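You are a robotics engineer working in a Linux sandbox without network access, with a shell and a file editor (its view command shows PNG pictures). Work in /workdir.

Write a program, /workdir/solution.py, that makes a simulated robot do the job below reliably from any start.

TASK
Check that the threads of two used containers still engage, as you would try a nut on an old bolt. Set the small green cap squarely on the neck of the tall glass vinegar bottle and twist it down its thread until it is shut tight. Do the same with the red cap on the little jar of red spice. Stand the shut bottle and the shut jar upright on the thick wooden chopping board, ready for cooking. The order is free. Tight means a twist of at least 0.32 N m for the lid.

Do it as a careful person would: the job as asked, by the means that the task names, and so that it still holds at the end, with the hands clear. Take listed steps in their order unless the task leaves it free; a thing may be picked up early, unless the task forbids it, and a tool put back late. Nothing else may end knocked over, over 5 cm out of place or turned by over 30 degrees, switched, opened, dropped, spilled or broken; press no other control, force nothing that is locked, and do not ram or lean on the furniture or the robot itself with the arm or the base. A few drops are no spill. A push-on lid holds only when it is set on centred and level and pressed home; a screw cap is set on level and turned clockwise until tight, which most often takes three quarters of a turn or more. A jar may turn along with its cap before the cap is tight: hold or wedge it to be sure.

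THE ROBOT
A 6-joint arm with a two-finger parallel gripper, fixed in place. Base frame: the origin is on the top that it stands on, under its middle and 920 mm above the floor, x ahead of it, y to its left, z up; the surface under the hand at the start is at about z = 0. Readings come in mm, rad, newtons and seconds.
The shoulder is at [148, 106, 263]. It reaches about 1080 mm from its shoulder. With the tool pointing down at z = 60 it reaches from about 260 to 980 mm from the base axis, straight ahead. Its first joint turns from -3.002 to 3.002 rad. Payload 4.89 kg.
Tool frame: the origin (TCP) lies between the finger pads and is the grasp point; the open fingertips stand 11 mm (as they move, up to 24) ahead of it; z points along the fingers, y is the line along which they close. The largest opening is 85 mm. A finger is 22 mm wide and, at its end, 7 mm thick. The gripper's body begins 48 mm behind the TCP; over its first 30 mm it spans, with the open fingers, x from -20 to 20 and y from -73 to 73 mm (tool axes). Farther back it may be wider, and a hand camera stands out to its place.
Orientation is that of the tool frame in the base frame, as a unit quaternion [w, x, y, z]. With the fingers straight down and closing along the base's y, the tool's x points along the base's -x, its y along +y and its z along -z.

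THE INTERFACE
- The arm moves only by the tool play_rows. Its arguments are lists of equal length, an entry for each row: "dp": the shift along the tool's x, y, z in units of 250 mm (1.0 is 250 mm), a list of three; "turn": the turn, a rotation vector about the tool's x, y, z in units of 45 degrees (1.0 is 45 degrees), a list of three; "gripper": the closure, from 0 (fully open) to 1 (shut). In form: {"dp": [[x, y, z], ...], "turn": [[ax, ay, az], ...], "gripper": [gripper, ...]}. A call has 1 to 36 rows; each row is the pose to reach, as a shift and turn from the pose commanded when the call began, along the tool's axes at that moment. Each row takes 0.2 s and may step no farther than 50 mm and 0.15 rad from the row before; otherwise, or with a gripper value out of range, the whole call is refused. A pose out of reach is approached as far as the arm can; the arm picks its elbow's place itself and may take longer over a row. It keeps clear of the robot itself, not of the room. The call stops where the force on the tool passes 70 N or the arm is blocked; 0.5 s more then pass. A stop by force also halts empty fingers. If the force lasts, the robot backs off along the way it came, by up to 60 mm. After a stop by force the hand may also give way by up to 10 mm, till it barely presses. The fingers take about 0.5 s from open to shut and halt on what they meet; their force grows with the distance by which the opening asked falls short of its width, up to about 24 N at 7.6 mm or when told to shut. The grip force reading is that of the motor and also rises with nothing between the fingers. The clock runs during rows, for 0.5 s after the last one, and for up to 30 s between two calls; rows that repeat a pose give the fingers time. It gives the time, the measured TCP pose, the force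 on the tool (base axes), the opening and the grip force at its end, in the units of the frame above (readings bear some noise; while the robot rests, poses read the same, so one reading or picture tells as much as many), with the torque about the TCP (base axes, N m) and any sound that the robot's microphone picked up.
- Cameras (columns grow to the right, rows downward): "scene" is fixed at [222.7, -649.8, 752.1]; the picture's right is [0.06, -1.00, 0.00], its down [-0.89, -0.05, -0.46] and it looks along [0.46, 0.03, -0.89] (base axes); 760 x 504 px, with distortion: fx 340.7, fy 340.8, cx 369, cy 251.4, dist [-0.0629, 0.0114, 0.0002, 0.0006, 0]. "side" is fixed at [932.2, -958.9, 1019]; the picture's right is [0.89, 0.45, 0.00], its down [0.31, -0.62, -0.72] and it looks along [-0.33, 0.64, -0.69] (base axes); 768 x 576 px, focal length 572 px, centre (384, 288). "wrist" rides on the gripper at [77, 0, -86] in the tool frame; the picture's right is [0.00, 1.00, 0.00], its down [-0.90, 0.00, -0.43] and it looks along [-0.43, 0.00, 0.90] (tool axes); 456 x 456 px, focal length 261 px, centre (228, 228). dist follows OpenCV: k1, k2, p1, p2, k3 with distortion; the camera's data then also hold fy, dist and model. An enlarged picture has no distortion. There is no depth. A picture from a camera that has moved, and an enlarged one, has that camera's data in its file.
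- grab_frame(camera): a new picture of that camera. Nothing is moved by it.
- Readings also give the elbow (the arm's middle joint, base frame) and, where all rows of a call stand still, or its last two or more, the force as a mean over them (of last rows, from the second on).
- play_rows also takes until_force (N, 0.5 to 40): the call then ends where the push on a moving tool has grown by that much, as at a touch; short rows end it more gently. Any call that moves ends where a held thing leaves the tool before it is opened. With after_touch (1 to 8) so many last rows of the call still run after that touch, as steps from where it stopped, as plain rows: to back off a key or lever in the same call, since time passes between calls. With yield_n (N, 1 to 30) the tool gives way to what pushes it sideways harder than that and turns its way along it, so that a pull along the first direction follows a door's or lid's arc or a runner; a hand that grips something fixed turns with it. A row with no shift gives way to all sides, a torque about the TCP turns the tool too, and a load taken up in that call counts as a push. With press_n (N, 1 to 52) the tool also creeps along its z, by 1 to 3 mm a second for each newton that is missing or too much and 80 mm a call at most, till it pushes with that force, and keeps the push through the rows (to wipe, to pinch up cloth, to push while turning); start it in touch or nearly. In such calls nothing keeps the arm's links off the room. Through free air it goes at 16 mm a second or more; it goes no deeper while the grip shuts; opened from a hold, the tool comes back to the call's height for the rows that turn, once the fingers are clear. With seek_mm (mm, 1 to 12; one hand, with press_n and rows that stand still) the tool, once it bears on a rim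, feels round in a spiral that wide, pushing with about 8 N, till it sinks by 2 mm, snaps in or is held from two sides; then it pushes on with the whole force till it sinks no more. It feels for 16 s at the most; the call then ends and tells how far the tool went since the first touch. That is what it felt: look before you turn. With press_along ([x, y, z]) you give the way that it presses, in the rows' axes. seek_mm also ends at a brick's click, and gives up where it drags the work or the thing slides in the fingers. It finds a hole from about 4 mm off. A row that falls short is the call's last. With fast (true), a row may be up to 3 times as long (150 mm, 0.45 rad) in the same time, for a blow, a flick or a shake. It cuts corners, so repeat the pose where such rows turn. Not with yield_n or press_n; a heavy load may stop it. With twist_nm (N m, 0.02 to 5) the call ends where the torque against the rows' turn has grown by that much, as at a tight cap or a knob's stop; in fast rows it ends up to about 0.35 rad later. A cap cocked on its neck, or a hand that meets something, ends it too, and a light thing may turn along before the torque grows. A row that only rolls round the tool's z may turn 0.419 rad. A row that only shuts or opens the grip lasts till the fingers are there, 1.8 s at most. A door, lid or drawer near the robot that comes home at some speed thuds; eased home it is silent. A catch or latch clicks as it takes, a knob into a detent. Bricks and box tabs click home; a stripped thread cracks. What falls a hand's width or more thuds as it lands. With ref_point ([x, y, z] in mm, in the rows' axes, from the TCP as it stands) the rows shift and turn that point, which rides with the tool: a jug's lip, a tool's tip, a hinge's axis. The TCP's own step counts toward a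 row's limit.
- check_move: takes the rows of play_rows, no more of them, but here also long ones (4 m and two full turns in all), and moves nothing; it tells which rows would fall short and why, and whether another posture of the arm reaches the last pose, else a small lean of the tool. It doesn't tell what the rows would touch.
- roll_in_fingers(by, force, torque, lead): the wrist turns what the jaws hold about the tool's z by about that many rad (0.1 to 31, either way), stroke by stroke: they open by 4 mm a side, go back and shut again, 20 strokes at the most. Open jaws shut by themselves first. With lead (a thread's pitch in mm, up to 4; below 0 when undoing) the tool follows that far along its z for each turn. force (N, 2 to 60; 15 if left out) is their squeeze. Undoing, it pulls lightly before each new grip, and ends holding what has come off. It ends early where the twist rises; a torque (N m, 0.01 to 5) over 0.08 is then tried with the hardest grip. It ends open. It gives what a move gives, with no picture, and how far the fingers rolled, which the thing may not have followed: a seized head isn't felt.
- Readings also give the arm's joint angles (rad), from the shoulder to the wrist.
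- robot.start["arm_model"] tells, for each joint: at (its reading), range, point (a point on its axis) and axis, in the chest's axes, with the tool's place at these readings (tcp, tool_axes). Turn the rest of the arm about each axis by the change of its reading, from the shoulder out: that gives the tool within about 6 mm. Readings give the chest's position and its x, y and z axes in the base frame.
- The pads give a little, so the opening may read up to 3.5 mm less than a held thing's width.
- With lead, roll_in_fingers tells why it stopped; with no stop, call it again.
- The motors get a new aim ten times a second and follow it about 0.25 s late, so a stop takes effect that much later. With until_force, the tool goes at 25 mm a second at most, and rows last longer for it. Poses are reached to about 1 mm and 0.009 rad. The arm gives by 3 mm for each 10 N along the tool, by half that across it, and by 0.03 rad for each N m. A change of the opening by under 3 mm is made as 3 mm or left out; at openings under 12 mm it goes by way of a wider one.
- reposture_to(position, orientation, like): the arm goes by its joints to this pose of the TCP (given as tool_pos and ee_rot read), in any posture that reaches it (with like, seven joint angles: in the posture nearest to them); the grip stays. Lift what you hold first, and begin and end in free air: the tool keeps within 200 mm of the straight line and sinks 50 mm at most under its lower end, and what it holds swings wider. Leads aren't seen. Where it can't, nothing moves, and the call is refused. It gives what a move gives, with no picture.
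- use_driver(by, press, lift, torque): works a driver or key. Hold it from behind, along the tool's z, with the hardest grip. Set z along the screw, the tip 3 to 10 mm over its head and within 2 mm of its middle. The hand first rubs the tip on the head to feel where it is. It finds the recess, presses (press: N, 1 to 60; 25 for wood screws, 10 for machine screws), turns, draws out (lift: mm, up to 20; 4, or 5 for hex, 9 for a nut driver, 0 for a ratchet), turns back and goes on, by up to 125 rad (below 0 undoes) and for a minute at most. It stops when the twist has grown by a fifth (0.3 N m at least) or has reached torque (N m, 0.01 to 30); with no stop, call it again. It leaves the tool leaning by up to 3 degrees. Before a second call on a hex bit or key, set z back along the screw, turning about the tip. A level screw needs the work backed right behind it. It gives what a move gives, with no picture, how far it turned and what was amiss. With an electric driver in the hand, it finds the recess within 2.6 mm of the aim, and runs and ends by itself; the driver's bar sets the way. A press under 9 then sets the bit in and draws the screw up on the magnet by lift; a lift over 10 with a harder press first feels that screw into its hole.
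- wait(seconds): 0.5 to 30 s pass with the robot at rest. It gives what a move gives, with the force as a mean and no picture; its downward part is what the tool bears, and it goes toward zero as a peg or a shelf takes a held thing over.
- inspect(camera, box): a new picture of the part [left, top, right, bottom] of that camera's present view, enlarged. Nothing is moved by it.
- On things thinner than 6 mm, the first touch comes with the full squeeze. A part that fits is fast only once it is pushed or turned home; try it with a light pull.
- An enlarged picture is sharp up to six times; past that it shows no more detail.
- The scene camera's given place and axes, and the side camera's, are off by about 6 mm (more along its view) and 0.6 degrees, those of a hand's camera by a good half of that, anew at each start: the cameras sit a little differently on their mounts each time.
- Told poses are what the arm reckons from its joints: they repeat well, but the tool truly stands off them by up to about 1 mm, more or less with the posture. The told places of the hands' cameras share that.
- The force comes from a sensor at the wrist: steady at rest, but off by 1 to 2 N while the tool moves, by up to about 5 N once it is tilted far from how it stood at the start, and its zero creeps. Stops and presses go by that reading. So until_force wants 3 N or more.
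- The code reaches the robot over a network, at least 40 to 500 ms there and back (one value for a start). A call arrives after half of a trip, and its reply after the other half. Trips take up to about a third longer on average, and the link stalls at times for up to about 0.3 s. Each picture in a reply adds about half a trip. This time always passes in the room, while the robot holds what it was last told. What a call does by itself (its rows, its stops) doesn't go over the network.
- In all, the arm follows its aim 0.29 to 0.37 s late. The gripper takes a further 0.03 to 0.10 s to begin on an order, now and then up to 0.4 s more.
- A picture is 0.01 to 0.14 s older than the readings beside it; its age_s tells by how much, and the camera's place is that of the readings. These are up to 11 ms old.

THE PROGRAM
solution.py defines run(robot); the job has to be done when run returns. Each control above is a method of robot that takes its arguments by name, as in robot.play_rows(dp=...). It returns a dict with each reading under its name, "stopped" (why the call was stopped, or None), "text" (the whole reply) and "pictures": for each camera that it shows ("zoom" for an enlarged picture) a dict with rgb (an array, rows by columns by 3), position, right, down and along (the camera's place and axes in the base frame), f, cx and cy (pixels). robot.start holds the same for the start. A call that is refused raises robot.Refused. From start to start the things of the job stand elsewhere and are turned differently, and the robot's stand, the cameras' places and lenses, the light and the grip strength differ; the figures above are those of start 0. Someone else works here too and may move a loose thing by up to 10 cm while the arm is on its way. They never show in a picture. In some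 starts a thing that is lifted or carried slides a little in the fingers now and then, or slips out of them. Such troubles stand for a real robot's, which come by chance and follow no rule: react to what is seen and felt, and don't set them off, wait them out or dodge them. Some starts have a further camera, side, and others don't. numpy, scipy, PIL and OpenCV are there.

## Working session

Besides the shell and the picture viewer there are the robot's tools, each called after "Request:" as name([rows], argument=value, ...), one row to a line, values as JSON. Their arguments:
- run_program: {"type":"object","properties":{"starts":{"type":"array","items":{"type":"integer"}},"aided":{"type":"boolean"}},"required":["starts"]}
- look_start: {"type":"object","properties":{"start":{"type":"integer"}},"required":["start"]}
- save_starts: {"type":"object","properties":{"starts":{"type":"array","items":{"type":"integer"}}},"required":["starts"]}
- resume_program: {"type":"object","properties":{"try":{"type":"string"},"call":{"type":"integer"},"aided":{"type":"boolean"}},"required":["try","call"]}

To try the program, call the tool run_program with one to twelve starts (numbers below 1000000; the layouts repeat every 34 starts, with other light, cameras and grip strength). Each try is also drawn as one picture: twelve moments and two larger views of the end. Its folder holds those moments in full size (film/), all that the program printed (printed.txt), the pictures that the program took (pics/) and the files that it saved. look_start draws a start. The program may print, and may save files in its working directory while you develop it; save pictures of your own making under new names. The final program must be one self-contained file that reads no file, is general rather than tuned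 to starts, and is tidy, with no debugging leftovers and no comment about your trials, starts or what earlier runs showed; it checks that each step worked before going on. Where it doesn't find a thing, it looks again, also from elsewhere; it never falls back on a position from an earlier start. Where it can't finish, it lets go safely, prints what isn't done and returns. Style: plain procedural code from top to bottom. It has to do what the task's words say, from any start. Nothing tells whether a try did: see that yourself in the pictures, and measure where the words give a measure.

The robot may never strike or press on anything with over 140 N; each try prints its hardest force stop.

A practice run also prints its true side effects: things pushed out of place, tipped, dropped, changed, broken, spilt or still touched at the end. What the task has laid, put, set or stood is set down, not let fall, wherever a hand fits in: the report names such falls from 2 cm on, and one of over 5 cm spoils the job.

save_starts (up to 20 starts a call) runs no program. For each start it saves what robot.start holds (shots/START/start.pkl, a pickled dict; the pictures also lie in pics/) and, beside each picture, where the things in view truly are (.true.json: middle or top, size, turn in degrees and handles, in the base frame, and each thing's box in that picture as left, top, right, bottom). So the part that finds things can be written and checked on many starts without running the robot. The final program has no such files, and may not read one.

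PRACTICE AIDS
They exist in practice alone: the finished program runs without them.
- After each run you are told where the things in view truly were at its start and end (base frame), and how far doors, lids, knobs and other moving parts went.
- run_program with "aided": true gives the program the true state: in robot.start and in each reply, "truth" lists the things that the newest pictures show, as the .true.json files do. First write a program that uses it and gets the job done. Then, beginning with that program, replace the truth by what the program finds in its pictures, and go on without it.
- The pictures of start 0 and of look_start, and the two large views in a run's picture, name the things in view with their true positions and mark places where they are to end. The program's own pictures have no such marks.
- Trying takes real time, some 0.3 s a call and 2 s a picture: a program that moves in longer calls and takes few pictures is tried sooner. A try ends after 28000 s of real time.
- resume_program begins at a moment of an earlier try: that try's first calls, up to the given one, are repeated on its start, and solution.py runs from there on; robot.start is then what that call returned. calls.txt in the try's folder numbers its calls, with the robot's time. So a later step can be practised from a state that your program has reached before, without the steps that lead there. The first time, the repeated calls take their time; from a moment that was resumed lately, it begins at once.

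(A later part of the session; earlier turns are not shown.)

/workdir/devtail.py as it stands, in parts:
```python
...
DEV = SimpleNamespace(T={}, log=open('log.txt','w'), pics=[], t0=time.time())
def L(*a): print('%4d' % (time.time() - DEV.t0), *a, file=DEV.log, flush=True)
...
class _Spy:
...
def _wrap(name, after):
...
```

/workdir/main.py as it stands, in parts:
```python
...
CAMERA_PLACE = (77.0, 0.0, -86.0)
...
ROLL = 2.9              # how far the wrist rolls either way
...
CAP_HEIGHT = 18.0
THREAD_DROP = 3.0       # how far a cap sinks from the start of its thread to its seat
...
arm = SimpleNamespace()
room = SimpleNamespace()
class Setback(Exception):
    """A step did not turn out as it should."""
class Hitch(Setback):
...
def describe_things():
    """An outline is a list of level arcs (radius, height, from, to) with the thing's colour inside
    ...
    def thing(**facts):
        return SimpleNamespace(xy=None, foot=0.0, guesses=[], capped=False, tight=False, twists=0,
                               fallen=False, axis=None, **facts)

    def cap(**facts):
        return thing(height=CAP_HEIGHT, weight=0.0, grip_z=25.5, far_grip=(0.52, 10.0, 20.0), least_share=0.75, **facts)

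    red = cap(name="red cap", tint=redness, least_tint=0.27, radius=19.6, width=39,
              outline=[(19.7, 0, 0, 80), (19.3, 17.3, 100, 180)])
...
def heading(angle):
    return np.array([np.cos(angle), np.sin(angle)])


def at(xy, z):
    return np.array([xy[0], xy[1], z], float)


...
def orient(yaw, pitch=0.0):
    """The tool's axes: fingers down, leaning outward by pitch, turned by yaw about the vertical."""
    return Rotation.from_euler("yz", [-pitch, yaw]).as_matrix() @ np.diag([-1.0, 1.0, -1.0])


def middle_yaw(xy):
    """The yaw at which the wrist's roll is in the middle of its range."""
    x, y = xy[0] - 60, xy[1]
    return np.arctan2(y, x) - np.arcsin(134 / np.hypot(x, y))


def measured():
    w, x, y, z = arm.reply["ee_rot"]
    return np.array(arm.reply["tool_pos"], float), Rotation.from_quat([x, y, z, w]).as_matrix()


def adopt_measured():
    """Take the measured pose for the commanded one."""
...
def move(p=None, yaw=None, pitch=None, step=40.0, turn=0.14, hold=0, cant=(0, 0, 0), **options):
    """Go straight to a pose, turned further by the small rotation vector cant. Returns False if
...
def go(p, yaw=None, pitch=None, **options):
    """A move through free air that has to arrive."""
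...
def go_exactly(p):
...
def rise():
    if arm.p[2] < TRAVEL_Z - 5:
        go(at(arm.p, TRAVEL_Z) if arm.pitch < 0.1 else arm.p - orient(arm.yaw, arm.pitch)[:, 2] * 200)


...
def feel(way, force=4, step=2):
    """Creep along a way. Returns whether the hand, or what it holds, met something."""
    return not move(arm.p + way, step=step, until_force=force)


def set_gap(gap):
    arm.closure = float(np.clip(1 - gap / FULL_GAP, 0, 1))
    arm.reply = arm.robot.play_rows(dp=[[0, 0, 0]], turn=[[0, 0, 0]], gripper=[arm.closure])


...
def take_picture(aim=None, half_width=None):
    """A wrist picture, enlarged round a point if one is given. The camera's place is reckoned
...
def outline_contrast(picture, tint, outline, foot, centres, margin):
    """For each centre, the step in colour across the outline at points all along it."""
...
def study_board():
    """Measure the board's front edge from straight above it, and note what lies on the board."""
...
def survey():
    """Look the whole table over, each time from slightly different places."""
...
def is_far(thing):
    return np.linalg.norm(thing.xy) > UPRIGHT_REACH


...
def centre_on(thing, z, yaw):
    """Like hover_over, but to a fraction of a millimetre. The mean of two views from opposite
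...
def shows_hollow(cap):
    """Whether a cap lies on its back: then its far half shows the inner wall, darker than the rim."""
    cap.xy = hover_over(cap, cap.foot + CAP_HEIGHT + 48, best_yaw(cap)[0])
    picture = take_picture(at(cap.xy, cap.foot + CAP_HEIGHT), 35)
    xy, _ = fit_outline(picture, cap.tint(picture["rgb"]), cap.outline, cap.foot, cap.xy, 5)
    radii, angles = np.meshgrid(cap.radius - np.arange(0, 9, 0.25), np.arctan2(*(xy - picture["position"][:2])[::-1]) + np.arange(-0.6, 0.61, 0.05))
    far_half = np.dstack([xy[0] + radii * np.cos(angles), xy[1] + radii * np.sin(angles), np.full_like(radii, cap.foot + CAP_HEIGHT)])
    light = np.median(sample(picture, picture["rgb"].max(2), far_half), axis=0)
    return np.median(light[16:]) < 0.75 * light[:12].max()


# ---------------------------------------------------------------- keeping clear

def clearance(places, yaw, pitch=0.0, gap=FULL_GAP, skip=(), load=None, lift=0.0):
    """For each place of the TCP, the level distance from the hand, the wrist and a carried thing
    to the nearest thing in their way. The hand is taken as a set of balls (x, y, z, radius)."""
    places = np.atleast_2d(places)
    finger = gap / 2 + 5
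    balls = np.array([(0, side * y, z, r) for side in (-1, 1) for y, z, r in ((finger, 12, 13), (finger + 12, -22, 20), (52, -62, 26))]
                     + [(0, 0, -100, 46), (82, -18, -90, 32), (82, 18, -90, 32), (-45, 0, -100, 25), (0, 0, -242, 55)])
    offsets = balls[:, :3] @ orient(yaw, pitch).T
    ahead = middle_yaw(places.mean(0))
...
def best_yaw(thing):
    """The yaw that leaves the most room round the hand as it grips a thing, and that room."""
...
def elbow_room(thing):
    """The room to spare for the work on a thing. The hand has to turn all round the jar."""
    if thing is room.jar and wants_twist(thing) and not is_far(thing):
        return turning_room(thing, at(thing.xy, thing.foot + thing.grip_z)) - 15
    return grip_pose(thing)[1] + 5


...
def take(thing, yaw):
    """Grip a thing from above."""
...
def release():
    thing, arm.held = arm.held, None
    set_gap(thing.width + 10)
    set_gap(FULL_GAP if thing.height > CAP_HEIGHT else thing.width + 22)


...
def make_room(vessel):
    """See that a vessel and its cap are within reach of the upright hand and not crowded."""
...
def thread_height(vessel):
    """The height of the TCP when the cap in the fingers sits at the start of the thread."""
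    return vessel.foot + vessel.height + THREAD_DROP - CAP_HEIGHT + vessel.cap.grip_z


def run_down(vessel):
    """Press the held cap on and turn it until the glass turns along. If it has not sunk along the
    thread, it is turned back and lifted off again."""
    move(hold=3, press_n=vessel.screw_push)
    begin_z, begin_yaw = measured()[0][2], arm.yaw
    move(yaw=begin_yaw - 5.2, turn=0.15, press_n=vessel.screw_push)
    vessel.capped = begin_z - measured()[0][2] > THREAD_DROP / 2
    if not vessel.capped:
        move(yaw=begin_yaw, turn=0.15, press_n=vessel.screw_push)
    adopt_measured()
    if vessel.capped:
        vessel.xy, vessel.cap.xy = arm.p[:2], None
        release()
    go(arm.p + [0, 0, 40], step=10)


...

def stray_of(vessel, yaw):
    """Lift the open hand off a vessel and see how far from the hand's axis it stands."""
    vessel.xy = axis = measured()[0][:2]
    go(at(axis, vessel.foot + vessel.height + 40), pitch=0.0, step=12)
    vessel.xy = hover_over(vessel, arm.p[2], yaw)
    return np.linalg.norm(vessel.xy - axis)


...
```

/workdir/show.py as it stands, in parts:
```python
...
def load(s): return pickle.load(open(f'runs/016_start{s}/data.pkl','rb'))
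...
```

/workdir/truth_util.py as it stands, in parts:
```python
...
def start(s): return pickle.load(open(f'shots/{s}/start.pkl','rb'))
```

```bash
cd /workdir && cp main.py main_v4.py && python - <<'EOF'
s = open('main.py').read()

s = s.replace('''    return np.median(light[16:]) < 0.75 * light[:12].max()

''', '''    return np.median(light[16:]) < 0.75 * light[:12].max()


def held_cap_top():
    """The height of the held cap's top, seen from its far edge, since it may have slid in the fingers."""
    cap, place = arm.held, measured()[0]
    heights = place[2] - cap.grip_z + CAP_HEIGHT + np.arange(-22.0, 22, 0.25)
    picture = take_picture(at(place, heights.mean()), 40)
    tint = cap.tint(picture["rgb"])
    steps = [outline_contrast(picture, tint, [(cap.radius, z, 148, 180)], 0.0, place[None, :2], 1.2).mean() for z in heights]
    return heights[np.argmax(steps)] - cap.sighting_error

''')

s = s.replace('''        return thing(height=CAP_HEIGHT, weight=0.0, grip_z=25.5, far_grip=(0.52, 10.0, 20.0), least_share=0.75, **facts)
''', '''        return thing(height=CAP_HEIGHT, weight=0.0, grip_z=25.5, far_grip=(0.52, 10.0, 20.0), least_share=0.75,
                     sighting_error=0.0, **facts)
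''')

old = s[s.index('def run_down(vessel):'):s.index('def stray_of(vessel, yaw):')]
new = '''def is_over_neck(vessel):
    """Whether the held cap has gone down over the neck. On the rim it stands 11 mm higher."""
    return held_cap_top() < vessel.foot + vessel.height + THREAD_DROP + 4.5


def run_down(vessel):
    """Press the held cap on and turn it until the glass turns along. If it has not sunk along the
    thread, it is turned back and lifted off again."""
    move(hold=3, press_n=vessel.screw_push)
    begin_z, begin_yaw = measured()[0][2], arm.yaw
    move(yaw=begin_yaw - 5.2, turn=0.15, press_n=vessel.screw_push)
    vessel.capped = begin_z - measured()[0][2] > THREAD_DROP / 2 and is_over_neck(vessel)
    if not vessel.capped:
        move(yaw=begin_yaw, turn=0.15, press_n=vessel.screw_push)
    adopt_measured()
    if vessel.capped:
        vessel.xy, vessel.cap.xy = arm.p[:2], None
        release()
    go(arm.p + [0, 0, 40], step=10)


def find_neck(vessel):
    """Lower the held cap over the neck. If it stops on the rim, try a little to each side."""
    above = thread_height(vessel) + 24
    for radius, count in ((0.0, 1), (1.0, 7), (2.0, 9)):
        for offset in radius * heading(4 * np.pi * np.arange(count) / count).T:
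            go_exactly(at(vessel.xy + offset, above))
            if not feel([0, 0, -48]):
                raise Setback(f"the {arm.held.name} met no neck")
            if is_over_neck(vessel):
                return
            above = arm.p[2] + 6


def put_cap_on(vessel):
    """Set the cap on the neck and run it down the thread."""
    cap = vessel.cap
    take(cap, best_yaw(cap)[0])
    cap.sighting_error += held_cap_top() - cap.foot - CAP_HEIGHT
    go(arm.p + [0, 0, 20], step=10)
    thread_z = thread_height(vessel)
    for _ in range(3):
        try:
            centre_on(vessel, vessel.foot + vessel.look_z, middle_yaw(vessel.xy) + ROLL)
        except Hitch:
            if is_far(vessel) or elbow_room(vessel) < 0:
                raise
            continue
        find_neck(vessel)
        if arm.p[2] < thread_z - vessel.slack:   # the cap has slid up, and the fingertips would meet the glass
            set_gap(cap.width + 5)
            go(at(arm.p, thread_z))
            set_gap(0)
        run_down(vessel)
        if vessel.capped:
            return
    raise Setback(f"the {cap.name} does not go onto the neck")


'''
s = s.replace(old, new)
open('main.py', 'w').write(s)
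EOF
cat >> devtail.py <<'EOF'
def _top(r):
    c = arm.held; t = DEV.T.get(c.name)
    return '%s est %.1f true %.1f tilt %d err0 %.1f tcp %s dxy %s' % (c.name, r, t['centre'][2] + 9, t['tilt'], c.sighting_error, measured()[0], np.array(t['centre'][:2]) - measured()[0][:2])
_wrap('held_cap_top', _top)
EOF
cat > exp8.py <<'EOF'

# slides of the cap and misses of the neck; stops after both caps are on
_go8, _centre8 = go, centre_on
S8 = SimpleNamespace(slide={}, miss={})
def _top8(r):
    c = arm.held
    if c.name in S8.slide and arm.p[2] < 60:
        d = S8.slide.pop(c.name)
        if d:
            L('FAULT slide', d)
            set_gap(c.width + 8); go(arm.p + [0, 0, d]); set_gap(0)
_wrap('held_cap_top', _top8)
def _miss8(r, t, z, yaw):
    if t.name in S8.miss:
        d = S8.miss.pop(t.name); t.xy = t.xy + d; L('FAULT miss', d)
_wrap('centre_on', _miss8)
def run(robot):
    T = {t['name']: t for t in robot.start['truth']}
    x, y = T['spice jar']['centre'][:2]
    k = int(abs(x) + abs(y)) % 6
    S8.slide = {'red cap': [0, 11, 7, 12, 0, 9][k], 'green cap': [11, 0, 12, 0, 7, 9][k]}
    S8.miss = {'spice jar': np.array([[1.8, 0], [0, 0], [0, 2.], [-1.5, 1], [3.5, 3], [0, 0]][k]), 'vinegar bottle': np.array([[0, 0], [1.8, 0], [0, 2.], [3.5, 3], [-1.5, 1], [0, 0]][k])}
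    L('CASE', k, S8)
    robot = _Spy(robot)
    arm.robot, arm.reply, arm.held = robot, robot.start, None
    arm.closure, arm.surveys, arm.camera_place = 0.0, 0, np.array(CAMERA_PLACE)
    adopt_measured(); describe_things(); DEV.limit = 520
    try:
        survey(); study_board()
        for v in (room.jar, room.bottle):
            make_room(v); put_cap_on(v)
        rise()
    except (Setback, _Abort) as e: print('END', repr(e))
EOF
./mke exp8.py; python - <<'EOF'
import json,glob
for n in range(34):
    fs = glob.glob(f'/workdir/shots/{n}/**/*.true.json', recursive=True)
    T={}
    for f in fs:
        d=json.load(open(f))
        for t in (d if isinstance(d,list) else d.get('things',[])): T.setdefault(t['name'],[]).append(t)
    try:
        x,y=T['spice jar'][0]['centre'][:2]; b=T['vinegar bottle'][0]['centre'][:2]
        print(n, int(abs(x)+abs(y))%6, (x,y), b)
    except Exception as e: print(n,'?',repr(e), list(T)[:4])
EOF
```

```text
0 1 (573.0, -82.0) [1021.0, 5.0]
1 5 (667.0, 4.0) [896.0, -61.0]
2 1 (675.0, 52.0) [960.0, 85.0]
3 3 (425.0, -10.0) [922.0, -94.0]
4 3 (882.0, -39.0) [965.0, 111.0]
5 0 (515.0, 127.0) [1064.0, 48.0]
6 1 (636.0, -157.0) [1058.0, -44.0]
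7 4 (824.0, -2.0) [940.0, -45.0]
8 0 (693.0, -9.0) [1085.0, -131.0]
9 2 (497.0, 81.0) [708.0, -61.0]
10 0 (617.0, 103.0) [1067.0, 6.0]
11 2 (573.0, -185.0) [789.0, -9.0]
12 1 (811.0, 60.0) [900.0, -137.0]
13 4 (844.0, 12.0) [1027.0, -16.0]
14 0 (678.0, 54.0) [919.0, -71.0]
15 0 (638.0, -106.0) [704.0, -23.0]
16 1 (463.0, -180.0) [789.0, 66.0]
17 2 (635.0, -75.0) [925.0, 39.0]
18 5 (721.0, 64.0) [1030.0, 9.0]
19 4 (643.0, -69.0) [1090.0, 50.0]
20 4 (644.0, 62.0) [871.0, 30.0]
21 0 (491.0, -25.0) [1112.0, -6.0]
22 5 (755.0, -162.0) [850.0, -8.0]
23 4 (623.0, -53.0) [1087.0, -119.0]
24 2 (519.0, -35.0) [1013.0, -138.0]
25 0 (410.0, -58.0) [1024.0, -146.0]
26 5 (520.0, 103.0) [1093.0, -22.0]
27 3 (484.0, 29.0) [811.0, -65.0]
28 1 (667.0, -6.0) [921.0, 33.0]
29 1 (476.0, -53.0) [914.0, -141.0]
30 5 (691.0, 76.0) [940.0, -140.0]
31 1 (704.0, -149.0) [740.0, 20.0]
32 5 (547.0, -58.0) [755.0, 40.0]
33 5 (565.0, 28.0) [1071.0, -11.0]
```

Request:
run_program(starts=[9,15,16,27,20,22,31,11], aided=true)

```text
start 9: the program ran to its end; ended at 415 s after 265 calls; force stops 0; side effects: none; picture: runs/043_start9/film.png
truly, at the start (base frame, mm): vinegar bottle middle [708.0, -61.0, 117.0], turned 69.0 degrees; spice jar middle [497.0, 81.0, 50.0], turned 126.0 degrees; chopping board middle [422.0, -410.0, 20.0], turned 180.0 degrees
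truly, at the end (base frame, mm): vinegar bottle middle [587.0, -70.0, 117.0], turned 25.0 degrees; spice jar middle [497.0, 80.0, 50.0], turned 75.0 degrees; chopping board middle [422.0, -410.0, 20.0], turned 180.0 degrees; lid middle [587.0, -70.0, 228.0], turned 20.0 degrees; lid middle [497.0, 80.0, 95.0], turned -16.0 degrees; peeled potato middle [569.0, -290.0, 63.0], turned -161.0 degrees

start 15: the program ran to its end; ended at 356 s after 205 calls; force stops 0; side effects: none; picture: runs/043_start15/film.png
truly, at the start (base frame, mm): vinegar bottle middle [704.0, -23.0, 117.0], turned -92.0 degrees; spice jar middle [638.0, -106.0, 50.0], turned 82.0 degrees; chopping board middle [372.0, -460.0, 20.0], turned 180.0 degrees; peeled potato middle [519.0, -340.0, 63.0], turned -161.0 degrees; glass water bowl middle [382.0, -460.0, 83.0], turned -180.0 degrees; lid middle [480.0, -100.0, 9.0], turned 180.0 degrees
truly, at the end (base frame, mm): vinegar bottle middle [848.0, 8.0, 117.0], turned -137.0 degrees; spice jar middle [532.0, 9.0, 50.0], turned 29.0 degrees; chopping board middle [372.0, -460.0, 20.0], turned 180.0 degrees; lid middle [848.0, 8.0, 228.0], turned 43.0 degrees; lid middle [532.0, 9.0, 95.0], turned 7.0 degrees

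start 16: the program ran to its end; ended at 267 s after 168 calls; force stops 0; side effects: none; picture: runs/043_start16/film.png
truly, at the start (base frame, mm): vinegar bottle middle [789.0, 66.0, 117.0], turned -69.0 degrees; spice jar middle [463.0, -180.0, 50.0], turned -4.0 degrees; chopping board middle [372.0, -460.0, 20.0], turned 180.0 degrees
truly, at the end (base frame, mm): vinegar bottle middle [789.0, 67.0, 117.0], turned -113.0 degrees; spice jar middle [464.0, -182.0, 50.0], turned -55.0 degrees; chopping board middle [372.0, -460.0, 20.0], turned 180.0 degrees; lid middle [789.0, 67.0, 228.0], turned 45.0 degrees

start 27: the program ran to its end; ended at 348 s after 240 calls; force stops 0; side effects: none; picture: runs/043_start27/film.png
truly, at the start (base frame, mm): vinegar bottle middle [811.0, -65.0, 117.0], turned -157.0 degrees; spice jar middle [484.0, 29.0, 50.0], turned -149.0 degrees; chopping board middle [372.0, -410.0, 20.0], turned 180.0 degrees; peeled potato middle [519.0, -290.0, 63.0], turned -161.0 degrees; glass water bowl middle [382.0, -410.0, 83.0], turned 180.0 degrees; lid middle [480.0, -50.0, 9.0], turned 180.0 degrees
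truly, at the end (base frame, mm): vinegar bottle middle [852.0, 50.0, 117.0], turned -93.0 degrees; spice jar middle [484.0, 28.0, 50.0], turned 160.0 degrees; chopping board middle [372.0, -410.0, 20.0], turned 180.0 degrees; lid middle [852.0, 50.0, 228.0], turned 43.0 degrees; lid middle [484.0, 28.0, 95.0], turned -9.0 degrees
truly, parts that move: cloth drawer slides from 0 (shut) to 350 (open) mm: 0 at the start, 0 to 0 on the way, 0 at the end

start 20: the program ran to its end; ended at 220 s after 148 calls; force stops 0; side effects: spice jar broken; spice jar/cap is still touched; picture: runs/043_start20/film.png
truly, at the start (base frame, mm): vinegar bottle middle [871.0, 30.0, 117.0], turned -78.0 degrees; spice jar middle [644.0, 62.0, 50.0], turned -104.0 degrees; chopping board middle [472.0, -460.0, 20.0], turned 180.0 degrees; lid middle [580.0, -100.0, 9.0], turned 180.0 degrees; peeled potato middle [619.0, -340.0, 63.0], turned -161.0 degrees; lid middle [830.0, -100.0, 9.0], turned 180.0 degrees
truly, at the end (base frame, mm): vinegar bottle middle [871.0, 30.0, 117.0], turned -78.0 degrees; spice jar middle [-33482.0, -9110.0, -60945.0], turned -120.0 degrees; chopping board middle [472.0, -460.0, 20.0], turned 180.0 degrees; lid middle [648.0, 66.0, 319.0], turned -13.0 degrees; lid middle [830.0, -100.0, 9.0], turned 180.0 degrees
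truly, parts that move: cloth drawer slides from 0 (shut) to 350 (open) mm: 0 at the start, 0 to 0 on the way, 0 at the end
END Setback('the spice jar is not in sight')

start 22: the program ran to its end; ended at 192 s after 117 calls; force stops 0; side effects: none; picture: runs/043_start22/film.png
truly, at the start (base frame, mm): vinegar bottle middle [850.0, -8.0, 117.0], turned -42.0 degrees; spice jar middle [755.0, -162.0, 50.0], turned 73.0 degrees; chopping board middle [372.0, -460.0, 20.0], turned 180.0 degrees; glass water bowl middle [382.0, -460.0, 83.0], turned 180.0 degrees; peeled potato middle [519.0, -340.0, 63.0], turned -161.0 degrees
truly, at the end (base frame, mm): vinegar bottle middle [850.0, -8.0, 117.0], turned -85.0 degrees; spice jar middle [756.0, -162.0, 50.0], turned 21.0 degrees; chopping board middle [372.0, -460.0, 20.0], turned 180.0 degrees; lid middle [850.0, -8.0, 228.0], turned 148.0 degrees; lid middle [756.0, -162.0, 95.0], turned 39.0 degrees

start 31: the program ran to its end; ended at 240 s after 147 calls; force stops 0; side effects: none; picture: runs/043_start31/film.png
truly, at the start (base frame, mm): vinegar bottle middle [740.0, 20.0, 117.0], turned -131.0 degrees; spice jar middle [704.0, -149.0, 50.0], turned -74.0 degrees; chopping board middle [422.0, -460.0, 20.0], turned 180.0 degrees
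truly, at the end (base frame, mm): vinegar bottle middle [741.0, 20.0, 117.0], turned -173.0 degrees; spice jar middle [707.0, -150.0, 50.0], turned -126.0 degrees; chopping board middle [422.0, -460.0, 20.0], turned 180.0 degrees; lid middle [741.0, 20.0, 228.0], turned -148.0 degrees; lid middle [707.0, -150.0, 95.0], turned 35.0 degrees

start 11: the program ran to its end; ended at 234 s after 177 calls; force stops 0; side effects: none; picture: runs/043_start11/film.png
truly, at the start (base frame, mm): vinegar bottle middle [789.0, -9.0, 117.0], turned 53.0 degrees; spice jar middle [573.0, -185.0, 50.0], turned -62.0 degrees; chopping board middle [422.0, -460.0, 20.0], turned 180.0 degrees; glass water bowl middle [432.0, -460.0, 83.0], turned -180.0 degrees; potato middle [95.0, -448.0, 88.0], turned -85.0 degrees; potato middle [84.0, -375.0, 72.0], turned 136.0 degrees
truly, at the end (base frame, mm): vinegar bottle middle [789.0, -9.0, 117.0], turned 53.0 degrees; spice jar middle [574.0, -186.0, 50.0], turned -114.0 degrees; chopping board middle [422.0, -460.0, 20.0], turned 180.0 degrees; lid middle [706.0, 36.0, 9.0], turned -147.0 degrees; lid middle [574.0, -186.0, 95.0], turned 116.0 degrees
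END Setback('the green cap slipped out of the fingers')
```

```bash
cd /workdir && ./lg 20 '.' 230 | tail -50; for s in 9 15 16 27 22 31 11; do echo == $s; ./lg $s 'held_cap|FAULT|run_down|SETB|!!' 150 | awk 'NR<=5 || /run_down|FAULT|SETB|!!/ {print; next} {n++; if (n%5==0) print}'; done
```

```text
 109 39 held_cap_top red cap est 14.1 true 18 tilt 1 err0 0 tcp [580.2 -99.6 25.1] dxy [-0.2 -0.4]
 146 50 centre_on spice [644. 63.] e[0. 1.] cam [74.4 0.6]
 146 FAULT miss [3.5 3. ]
 164 55 feel True [647.7 66. 124.5] F [-0.4, 0.3, 1.3]
 166 56 held_cap_top red cap est 117.9 true 118 tilt 1 err0 -3.9 tcp [647.7 66. 124.5] dxy [0.3 -1. ]
 182 61 feel True [648.4 65.9 124.5] F [-0.5, 0.5, 2]
 183 62 held_cap_top red cap est 117.9 true 118 tilt 1 err0 -3.9 tcp [648.4 65.9 124.5] dxy [0.6 -0.9]
 191 64 feel True [647.5 67.1 124.5] F [-0.3, 0.1, 2.2]
 192 65 held_cap_top red cap est 117.9 true 118 tilt 1 err0 -3.9 tcp [647.5 67.1 124.5] dxy [0.5 -1.1]
 210 70 feel True [646.8 66. 124.5] F [-1, -0.5, 1.9]
 211 71 held_cap_top red cap est 117.9 true 118 tilt 1 err0 -3.9 tcp [646.8 66. 124.5] dxy [0.2 -1. ]
 229 76 feel True [647.7 64.8 124.8] F [-0.3, 0, 1.8]
 230 77 held_cap_top red cap est 118.2 true 118 tilt 1 err0 -3.9 tcp [647.7 64.8 124.8] dxy [0.3 -0.8]
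 238 79 feel True [648.2 66.8 124.5] F [-0.5, -0.2, 1.5]
 240 80 held_cap_top red cap est 117.9 true 118 tilt 1 err0 -3.9 tcp [648.2 66.8 124.5] dxy [0.8 -0.8]
 249 82 feel True [646.6 66.3 124.6] F [-0.7, 1, 1.3]
 251 83 held_cap_top red cap est 118 true 118 tilt 1 err0 -3.9 tcp [646.6 66.3 124.6] dxy [0.4 -0.3]
 259 85 feel True [647.6 65.1 124.8] F [-1.3, 0.3, 2.1]
 261 86 held_cap_top red cap est 118.2 true 118 tilt 1 err0 -3.9 tcp [647.6 65.1 124.8] dxy [0.4 -1.1]
 271 89 feel True [650. 65.8 124.5] F [-1, 0, 2.1]
 273 90 held_cap_top red cap est 117.9 true 118 tilt 1 err0 -3.9 tcp [650. 65.8 124.5] dxy [0. -0.8]
 291 95 feel True [647.8 68. 124.7] F [-0.7, 0.3, 1.2]
 292 96 held_cap_top red cap est 118.1 true 118 tilt 1 err0 -3.9 tcp [647.8 68. 124.7] dxy [0.2 -1. ]
 301 98 feel True [645.7 66.6 124.6] F [-0.9, 0.6, 2.1]
 303 99 held_cap_top red cap est 118 true 118 tilt 1 err0 -3.9 tcp [645.7 66.6 124.6] dxy [0.3 -0.6]
 320 104 feel True [647.1 64.6 124.5] F [-0.5, 0.2, 1.9]
 322 105 held_cap_top red cap est 118.2 true 118 tilt 1 err0 -3.9 tcp [647.1 64.6 124.5] dxy [-0.1 -0.6]
 338 110 feel True [649.5 64.8 124.8] F [-1.2, 0, 1.3]
 339 111 held_cap_top red cap est 118.4 true 118 tilt 1 err0 -3.9 tcp [649.5 64.8 124.8] dxy [0.5 -0.8]
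 357 116 feel True [648.6 67.5 124.6] F [-0.3, -0.6, 2.4]
 358 117 held_cap_top red cap est 118 true 118 tilt 1 err0 -3.9 tcp [648.6 67.5 124.6] dxy [0.4 -0.5]
 367 119 feel True [646.6 67.6 124.7] F [-0.4, 0.2, 1.7]
 369 120 held_cap_top red cap est 118.3 true 118 tilt 1 err0 -3.9 tcp [646.6 67.6 124.7] dxy [0.4 -0.6]
 376 122 feel True [645.7 65.3 124.7] F [-0.5, 0.5, 1.8]
 377 123 held_cap_top red cap est 118.3 true 118 tilt 1 err0 -3.9 tcp [645.7 65.3 124.7] dxy [0.3 -0.3]
 394 128 feel True [648.1 63.7 124.7] F [-0.9, 0, 1.3]
 395 129 held_cap_top red cap est 118.3 true 118 tilt 1 err0 -3.9 tcp [648.1 63.7 124.7] dxy [-0.1 -0.7]
 400 130 move [648.6 63.8 124.4] yaw 2.77 F [-3.1, 0.2, 14.5] Mz 0.02 109] t1 turned 0
 428 132 move [648.9 63.1 124.3] yaw -2.43 F [-2.1, -1.5, 14.2] Mz 0.07 109] t2 turned 46
 454 134 move [647.7 64. 93.1] yaw 2.77 F [-0.6, 0.2, 1.4] Mz 0.03 78] t2 turned 344
 458 135 run_down False true [-33482, -9110, -60945] t120 cap [648, 63, 118] t2 turned 344
 475 140 fit_outline reach 16 share 0.35 shift [18.1 -12.9]
 482 143 fit_outline reach 30 share 0.05 shift [29.5 11.9]
 487 145 fit_outline reach 125 share 0.33 shift [89.7 -38.6]
 503 148 fit_outline reach 125 share 0.33 shift [-90.9 37.4]
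 503 148 locate SETBACK Setback the spice jar is not in sight
 503 148 hover_over SETBACK Setback the spice jar is not in sight
 503 148 centre_on SETBACK Setback the spice jar is not in sight
 503 148 centre_on SETBACK Setback the spice jar is not in sight
 503 148 put_cap_on SETBACK Setback the spice jar is not in sight
== 9
 111 38 held_cap_top red cap est 15.4 true 18 tilt 1 err0 0 tcp [529. -50.5 25.6] dxy [0. 0.5]
 111 FAULT slide 7
 158 FAULT miss [0. 2.]
 175 58 held_cap_top red cap est 118.9 true 118 tilt 0 err0 -2.6 tcp [497.5 82.2 134. ] dxy [-0.5 -0.2]
 196 64 held_cap_top red cap est 119.2 true 118 tilt 0 err0 -2.6 tcp [498.2 83.9 134.3] dxy [-0.2 0.1]
 282 88 held_cap_top red cap est 120.2 true 118 tilt 2 err0 -2.6 tcp [496.5 84.1 133.5] dxy [-1.5 0.9]
 368 115 held_cap_top red cap est 119.2 true 118 tilt 2 err0 -2.6 tcp [496.8 81.4 132.6] dxy [-1.8 0.6]
 460 145 held_cap_top red cap est 120 true 118 tilt 0 err0 -2.6 tcp [497.7 80.8 132.8] dxy [-1.7 1.2]
 497 153 run_down True true [497, 80, 50] t0 cap [497, 80, 95] t0 turned 247
 679 FAULT slide 12
 766 FAULT miss [0. 2.]
 867 226 held_cap_top green cap est 250.5 true 251 tilt 0 err0 -2.9 tcp [586.5 -68. 270.6] dxy [0.5 0. ]
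1027 256 held_cap_top green cap est 239 true 240 tilt 0 err0 -2.9 tcp [586.2 -69.5 259.1] dxy [-0.2 -0.5]
1109 264 run_down True true [587, -70, 117] t0 cap [587, -70, 228] t0 turned 252
== 15
 251 60 held_cap_top red cap est 20.5 true 18 tilt 0 err0 0 tcp [480. -99.5 25.5] dxy [0. -0.5]
 330 FAULT miss [1.8 0. ]
 369 77 held_cap_top red cap est 119.7 true 118 tilt 0 err0 2.5 tcp [532.1 9.2 125.4] dxy [-0.1 -0.2]
 403 83 held_cap_top red cap est 119.5 true 118 tilt 0 err0 2.5 tcp [534.2 9.2 125.5] dxy [-0.2 -0.2]
 434 89 held_cap_top red cap est 119.3 true 118 tilt 0 err0 2.5 tcp [532.3 11.2 125.3] dxy [0.7 -1.2]
 557 113 held_cap_top red cap est 119.8 true 118 tilt 0 err0 2.5 tcp [532.5 8.6 125.5] dxy [0.5 -0.6]
 706 134 run_down True true [532, 9, 50] t0 cap [532, 9, 95] t0 turned 247
1031 177 held_cap_top green cap est 20.1 true 18 tilt 0 err0 0 tcp [729.6 -99.9 24.9] dxy [0.4 -1.1]
1031 FAULT slide 11
1141 FAULT miss [0 0]
1321 204 run_down True true [848, 8, 117] t0 cap [848, 8, 228] t0 turned 252
== 16
 101 37 held_cap_top red cap est 18.8 true 18 tilt 0 err0 0 tcp [480.3 -100. 26. ] dxy [-0.3 0. ]
 101 FAULT slide 11
 163 FAULT miss [0 0]
 172 60 held_cap_top red cap est 106.2 true 107 tilt 0 err0 0.8 tcp [463.5 -179.9 125.4] dxy [-0.5 -0.1]
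 204 64 held_cap_top red cap est 102.7 true 104 tilt 0 err0 0.8 tcp [464.1 -180.6 122.7] dxy [-0.1 -0.4]
 217 68 run_down True true [464, -182, 50] t0 cap [464, -182, 95] t0 turned 246
 314 FAULT miss [1.8 0. ]
 392 121 held_cap_top green cap est 249.2 true 251 tilt 0 err0 0.1 tcp [789.5 66.5 258.3] dxy [0.5 -1.5]
 472 148 held_cap_top green cap est 249.3 true 251 tilt 1 err0 0.1 tcp [792.7 66.8 258.5] dxy [0.3 -0.8]
 544 167 run_down True true [789, 67, 117] t0 cap [789, 67, 228] t0 turned 254
== 27
 99 38 held_cap_top red cap est 21.6 true 18 tilt 0 err0 0 tcp [479.6 -50.9 25.6] dxy [0.4 0.9]
 99 FAULT slide 12
 144 FAULT miss [-1.5 1. ]
 158 58 held_cap_top red cap est 117 true 118 tilt 0 err0 3.6 tcp [483.6 29. 137.3] dxy [-0.6 1. ]
 177 64 held_cap_top red cap est 105.4 true 107 tilt 0 err0 3.6 tcp [483.2 29. 125.8] dxy [-0.2 1. ]
 221 72 run_down True true [484, 28, 50] t0 cap [484, 28, 95] t0 turned 246
 493 FAULT miss [3.5 3. ]
 561 141 held_cap_top green cap est 250.1 true 251 tilt 0 err0 2.5 tcp [852. 54. 259.3] dxy [0. -1.]
 690 168 held_cap_top green cap est 250.1 true 251 tilt 0 err0 2.5 tcp [852.4 51.2 259.3] dxy [0.6 -1.2]
 817 192 held_cap_top green cap est 250.1 true 251 tilt 0 err0 2.5 tcp [853.6 51. 259.4] dxy [0.4 -1. ]
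1051 218 run_down False true [852, 51, 117] t0 cap [852, 50, 269] t0 turned 108
1134 232 held_cap_top green cap est 238.5 true 240 tilt 0 err0 2.5 tcp [852.2 51.2 248. ] dxy [-0.2 -1.2]
1213 239 run_down True true [852, 50, 117] t0 cap [852, 50, 228] t0 turned 253
== 22
 107 38 held_cap_top red cap est 16.5 true 18 tilt 1 err0 0 tcp [480. -99.8 25. ] dxy [0. -1.2]
 107 FAULT slide 9
 152 FAULT miss [0 0]
 171 58 held_cap_top red cap est 107.8 true 107 tilt 0 err0 -1.5 tcp [755.3 -160.7 123.1] dxy [-0.3 -1.3]
 200 62 held_cap_top red cap est 103.2 true 104 tilt 0 err0 -1.5 tcp [756.2 -160.5 119.9] dxy [-0.2 -0.5]
 209 66 run_down True true [756, -162, 50] t0 cap [756, -162, 95] t0 turned 246
 277 FAULT slide 9
 329 FAULT miss [0 0]
 394 116 run_down True true [850, -8, 117] t0 cap [850, -8, 228] t0 turned 255
== 31
 106 36 held_cap_top red cap est 16.7 true 18 tilt 1 err0 0 tcp [530.3 -100. 25.7] dxy [-0.3 0. ]
 106 FAULT slide 11
 171 FAULT miss [0 0]
 190 62 held_cap_top red cap est 107.6 true 107 tilt 0 err0 -1.3 tcp [704.5 -149.6 125.6] dxy [0.5 -0.4]
 220 66 held_cap_top red cap est 103.8 true 104 tilt 0 err0 -1.3 tcp [706. -149.8 122.8] dxy [0. -0.2]
 234 70 run_down True true [707, -150, 50] t0 cap [707, -150, 95] t0 turned 246
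 346 FAULT miss [1.8 0. ]
 410 120 held_cap_top green cap est 250.4 true 251 tilt 0 err0 -0.6 tcp [741.5 19.5 259. ] dxy [-0.5 -0.5]
 504 146 run_down True true [741, 20, 117] t0 cap [741, 20, 228] t0 turned 256
== 11
 102 40 held_cap_top red cap est 18.6 true 18 tilt 0 err0 0 tcp [530.4 -99.5 25.4] dxy [-0.4 -0.5]
 102 FAULT slide 7
 149 FAULT miss [0. 2.]
 167 60 held_cap_top red cap est 117.2 true 118 tilt 0 err0 0.6 tcp [572.7 -182.7 132.3] dxy [0.3 -0.3]
 185 66 held_cap_top red cap est 113.4 true 118 tilt 0 err0 0.6 tcp [574.5 -183. 132.3] dxy [-0.5 0. ]
 260 90 held_cap_top red cap est 113.4 true 118 tilt 0 err0 0.6 tcp [572.1 -182.5 132.8] dxy [-0.1 0.5]
 346 117 held_cap_top red cap est 113.7 true 118 tilt 0 err0 0.6 tcp [571.9 -184.1 132.8] dxy [0.1 0.1]
 415 139 held_cap_top red cap est 105.8 true 107 tilt 0 err0 0.6 tcp [573.2 -184.8 121.4] dxy [-0.2 -0.2]
 456 147 run_down True true [574, -186, 50] t0 cap [574, -186, 95] t0 turned 245
 496 FAULT slide 12
 528 !! 177 time_s: 233.6 | tool_pos: [791, -9.6, 294.7] | ee_rot: [0, 0.799, -0.601, 0] | ft_force: [0.3, 0.1, -0.3] | moment: [-0.03, 0.04, 0.01] | 
 528 177 move SETBACK Setback the green cap slipped out of the fingers
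 528 177 hover_over SETBACK Setback the green cap slipped out of the fingers
 528 177 centre_on SETBACK Setback the green cap slipped out of the fingers
 528 177 centre_on SETBACK Setback the green cap slipped out of the fingers
 528 177 put_cap_on SETBACK Setback the green cap slipped out of the fingers
```

```bash
cd /workdir && ls runs/043_start11/pics | grep png | tr '\n' ' '; cat sheet.py; python - <<'EOF'
from PIL import Image
import glob
fs=[f for f in sorted(glob.glob('runs/043_start11/pics/*zoom*.png'))]
print(len(fs))
sel=[f for f in fs if int(f.split('/')[-1][:3]) in (40,60,66,90,117,139)]
print(sel)
W=400
im=Image.new('RGB',(W*3,W*2))
for i,f in enumerate(sel[:6]): im.paste(Image.open(f).resize((W,W)),((i%3)*W,(i//3)*W))
im.save('v.png')
EOF
```

```text
000_scene.png 000_side.png 000_wrist.png 003_wrist.png 006_wrist.png 008_wrist.png 011_wrist.png 013_wrist.png 015_wrist.png 018_wrist.png 021_wrist.png 025_zoom.png 029_zoom.png 031_zoom.png 037_zoom.png 040_zoom.png 049_zoom.png 058_zoom.png 061_zoom.png 067_zoom.png 074_zoom.png 082_zoom.png 089_zoom.png 096_zoom.png 103_zoom.png 107_zoom.png 110_zoom.png 117_zoom.png 121_zoom.png 128_zoom.png 135_zoom.png 141_zoom.png 148_zoom.png 152_zoom.png 158_zoom.png 163_zoom.png 166_zoom.png 171_zoom.png 180_zoom.png 183_zoom.png 188_zoom.png 190_zoom.png 196_zoom.png 205_zoom.png 207_zoom.png import sys,glob,os
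from PIL import Image, ImageDraw
run=sys.argv[1]; a,b=int(sys.argv[2]),int(sys.argv[3])
fs=[f for f in sorted(glob.glob(f'runs/{run}/pics/*_zoom.png')) if a<=int(os.path.basename(f)[:3])<=b]
n=len(fs); W=5; S=300
o=Image.new('RGB',(S*min(n,W),S*((n+W-1)//W)))
for i,f in enumerate(fs):
    m=Image.open(f).resize((S,S)); ImageDraw.Draw(m).text((4,4),os.path.basename(f),fill='yellow'); o.paste(m,(S*(i%W),S*(i//W)))
o.save('sheet.png'); print(n)
34
['runs/043_start11/pics/040_zoom.png', 'runs/043_start11/pics/117_zoom.png']
```

```bash
cd /workdir && python - <<'EOF'
from PIL import Image
W=420
im=Image.new('RGB',(W*3,W*2))
for i,n in enumerate((40,61,67,110,148,171)): im.paste(Image.open('runs/043_start11/pics/%03d_zoom.png'%n).resize((W,W)),((i%3)*W,(i//3)*W))
im.save('v.png')
EOF
```

```text
(no output)
```

View /workdir/v.png

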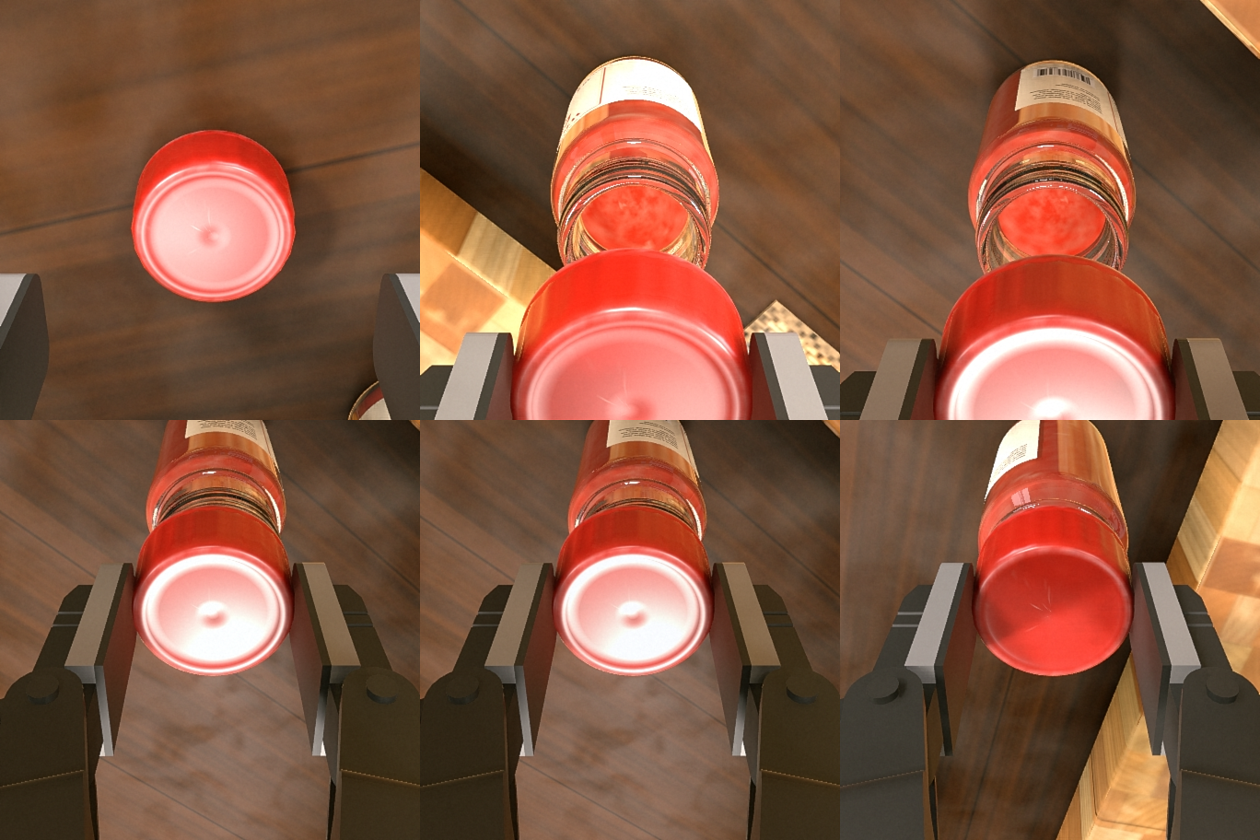

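```bash
cd /workdir && cat runs/043_start11/pics/110_zoom.json; echo; cat > t20.py <<'EOF'
import glob, json, re, sys, numpy as np, cv2
from PIL import Image
import main as M
data=[]
for d in sorted(glob.glob('runs/04[3-9]_start*')):
    try: log=open(d+'/log.txt').read().splitlines()
    except: continue
    zooms=sorted(glob.glob(d+'/pics/*_zoom.png'))
    calls=[l.split() for l in open(d+'/calls.txt') if l[0].isdigit()]
    insp=[int(c[0]) for c in calls if c[-1]=='inspect']
    cam=np.array([77.,0,-86])
    for l in log:
        m=re.search(r'centre_on.*cam \[(.*)\]',l)
        if m: cam[:2]=[float(v) for v in m.group(1).split()]
        m=re.search(r'(\d+) held_cap_top (\w+) cap est (\S+) true (\S+) tilt (\S+) err0 (\S+) tcp \[(.*?)\]',l)
        if m:
            n=int(m.group(1))
            if n not in insp: continue
            k=insp.index(n)
            if k>=len(zooms): continue
            f=zooms[k]; j=json.load(open(f[:-4]+'.json'))
            tz=float(m.group(7).split()[2])
            data.append(dict(run=d,f=f,j=j,col=m.group(2),est=float(m.group(3)),true=float(m.group(4)),err0=float(m.group(6)),tz=tz,cam=cam.copy()))
import pickle; pickle.dump(data,open('tops.pkl','wb')); print(len(data), data[3])
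EOF
python t20.py
```

```text
{"position": [623.0, -238.0, 217.3], "right": [-0.7476, -0.6642, 0.0024], "down": [-0.5991, 0.6759, 0.4292], "along": [-0.2867, 0.3194, -0.9032], "f": 588.3, "cx": 234.8, "cy": 101.6, "age_s": 0.04}
141 {'run': 'runs/043_start11', 'f': 'runs/043_start11/pics/089_zoom.png', 'j': {'position': [623.0, -237.2, 217.5], 'right': [-0.7472, -0.6645, -0.0051], 'down': [-0.6027, 0.6744, 0.4265], 'along': [-0.28, 0.3218, -0.9045], 'f': 588.3, 'cx': 234.8, 'cy': 101.6, 'age_s': 0.023}, 'col': 'red', 'est': 117.0, 'true': 118.0, 'err0': 0.6, 'tz': 132.4, 'cam': array([ 72.4,   1.1, -86. ])}
```

```bash
cd /workdir && cat > t21.py <<'EOF'
import pickle, numpy as np, cv2, sys
from PIL import Image
import main as M
data=pickle.load(open('tops.pkl','rb'))
s,c=np.sin(M.CAMERA_TILT),np.cos(M.CAMERA_TILT)
axes=M.orient(0)
def pic(d):
    place=np.array([0,0,d['tz']])
    return dict(position=place+axes@d['cam'],right=axes[:,1],down=axes@[-c,0,-s],along=axes@[-s,0,c],f=d['j']['f'],cx=d['j']['cx'],cy=d['j']['cy'],rgb=np.array(Image.open(d['f']).convert('RGB'))),place
def old(p,place,r,tint):
    H=place[2]-7.5+np.arange(-22,22,.25); t=tint(p['rgb'])
    st=[M.outline_contrast(p,t,[(r,z,148,180)],0,place[None,:2],1.2).mean() for z in H]
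    return H[np.argmax(st)]
def prof(p,place,r,first=132,margin=.6):
    H=place[2]-7.5+np.arange(-22,22,.25); img=cv2.GaussianBlur(p['rgb'].astype(np.float32),(0,0),1.0)
    img=np.log(img+25)
    st=np.array([np.linalg.norm(np.median(M.outline_contrast(p,img,[(r,z,first,180)],0,place[None,:2],margin)[0],axis=0)) for z in H])
    return H,st
def new(p,place,r,tint):
    H,st=prof(p,place,r)
    return H[np.flatnonzero(st>0.6*st.max())[-1]]
if __name__=='__main__':
    from collections import defaultdict
    R=defaultdict(list)
    for d in data:
        p,place=pic(d); r,t=(19.6,M.redness) if d['col']=='red' else (15.8,M.greenness)
        R[d['run'][5:],d['col']].append((old(p,place,r,t)-d['true'],new(p,place,r,t)-d['true']))
    np.set_printoptions(precision=1,suppress=True,linewidth=200)
    for k,v in R.items():
        v=np.array(v); e=v[1:]-v[0]
        if len(e): print(k,len(v),'ref',v[0],'old',e[:,0].min().round(1),e[:,0].max().round(1),'new',e[:,1].min().round(1),e[:,1].max().round(1))
EOF
python t21.py
```

```text
('043_start11', 'red') 19 ref [0.4 0.9] old -4.6 -0.8 new -2.2 -1.6
('043_start15', 'red') 13 ref [2.5 3. ] old 0.3 1.5 new 0.4 0.8
('043_start15', 'green') 3 ref [2.1 2.9] old -3.0 -0.9 new -3.3 -1.4
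('043_start16', 'red') 3 ref [0.8 1.2] old -1.3 -0.8 new -1.1 -1.0
('043_start16', 'green') 13 ref [0.1 0.6] old -2.1 -0.7 new -1.4 -0.7
('043_start20', 'red') 18 ref [-3.9 -3.1] old -0.1 0.2 new -2.4 -1.8
('043_start22', 'red') 3 ref [-1.5 -1. ] old -0.6 0.6 new -0.6 -0.4
('043_start22', 'green') 3 ref [-2.4 -2.2] old -0.2 -0.2 new -2.2 -0.5
('043_start27', 'red') 4 ref [3.6 3.4] old -2.2 -1.0 new -1.6 -1.0
('043_start27', 'green') 20 ref [2.5 3. ] old -1.9 -0.9 new -2.5 -1.7
('043_start31', 'red') 3 ref [-1.1 -0.6] old -0.4 0.4 new -0.6 -0.4
('043_start31', 'green') 9 ref [-0.6  0.4] old -1.0 -0.2 new -3.3 -1.8
('043_start9', 'red') 19 ref [-1.6 -0.6] old -0.1 1.5 new -1.1 0.7
('043_start9', 'green') 10 ref [-2.9 -2.1] old -1.3 -0.3 new -2.5 -1.5
```

```bash
cd /workdir && cat > t22.py <<'EOF'
from t21 import *
from collections import defaultdict
def v_tint_outer(p,place,r,tint,frac=.5,margin=.8,first=140):
    H=place[2]-7.5+np.arange(-22,22,.25); t=tint(p['rgb'])
    st=np.array([np.median(M.outline_contrast(p,t,[(r,z,first,180)],0,place[None,:2],margin)) for z in H])
    return H[np.flatnonzero(st>frac*st.max())[-1]]
def v_rgb(p,place,r,tint,frac=.6,margin=.6,first=132,log=True):
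    H=place[2]-7.5+np.arange(-22,22,.25); img=cv2.GaussianBlur(p['rgb'].astype(np.float32),(0,0),1.0)
    if log: img=np.log(img+25)
    st=np.array([np.linalg.norm(np.median(M.outline_contrast(p,img,[(r,z,first,180)],0,place[None,:2],margin)[0],axis=0)) for z in H])
    return H[np.flatnonzero(st>frac*st.max())[-1]]
V={'old':old,'to.5':v_tint_outer,'to.35':lambda *a:v_tint_outer(*a,frac=.35),'to.5m.5':lambda *a:v_tint_outer(*a,margin=.5),'to.5f150':lambda *a:v_tint_outer(*a,first=152),
 'rgb':v_rgb,'rgb.4':lambda *a:v_rgb(*a,frac=.4),'rgb148':lambda *a:v_rgb(*a,first=148),'lin':lambda *a:v_rgb(*a,log=False,frac=.4,first=148)}
R=defaultdict(list)
for d in data:
    p,place=pic(d); r,t=(19.6,M.redness) if d['col']=='red' else (15.8,M.greenness)
    R[d['run'][5:],d['col']].append([f(p,place,r,t)-d['true'] for f in V.values()])
E=np.vstack([np.array(v)[1:]-v[0] for v in R.values() if len(v)>1])
for i,k in enumerate(V): print(k, 'min %.1f max %.1f mean %.1f sd %.2f'%(E[:,i].min(),E[:,i].max(),E[:,i].mean(),E[:,i].std()))
EOF
python t22.py
```

```text
old min -4.6 max 1.5 mean -0.8 sd 1.60
to.5 min -5.1 max 2.5 mean -0.9 sd 1.63
to.35 min -2.4 max 1.0 mean -0.9 sd 0.88
to.5m.5 min -4.9 max 2.2 mean -1.0 sd 1.69
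to.5f150 min -4.6 max 2.5 mean -0.9 sd 1.70
rgb min -3.3 max 0.8 mean -1.4 sd 1.05
rgb.4 min -2.5 max 1.0 mean -1.0 sd 0.89
rgb148 min -4.5 max 21.9 mean -1.3 sd 2.46
lin min -3.0 max 21.9 mean -0.8 sd 2.57
```

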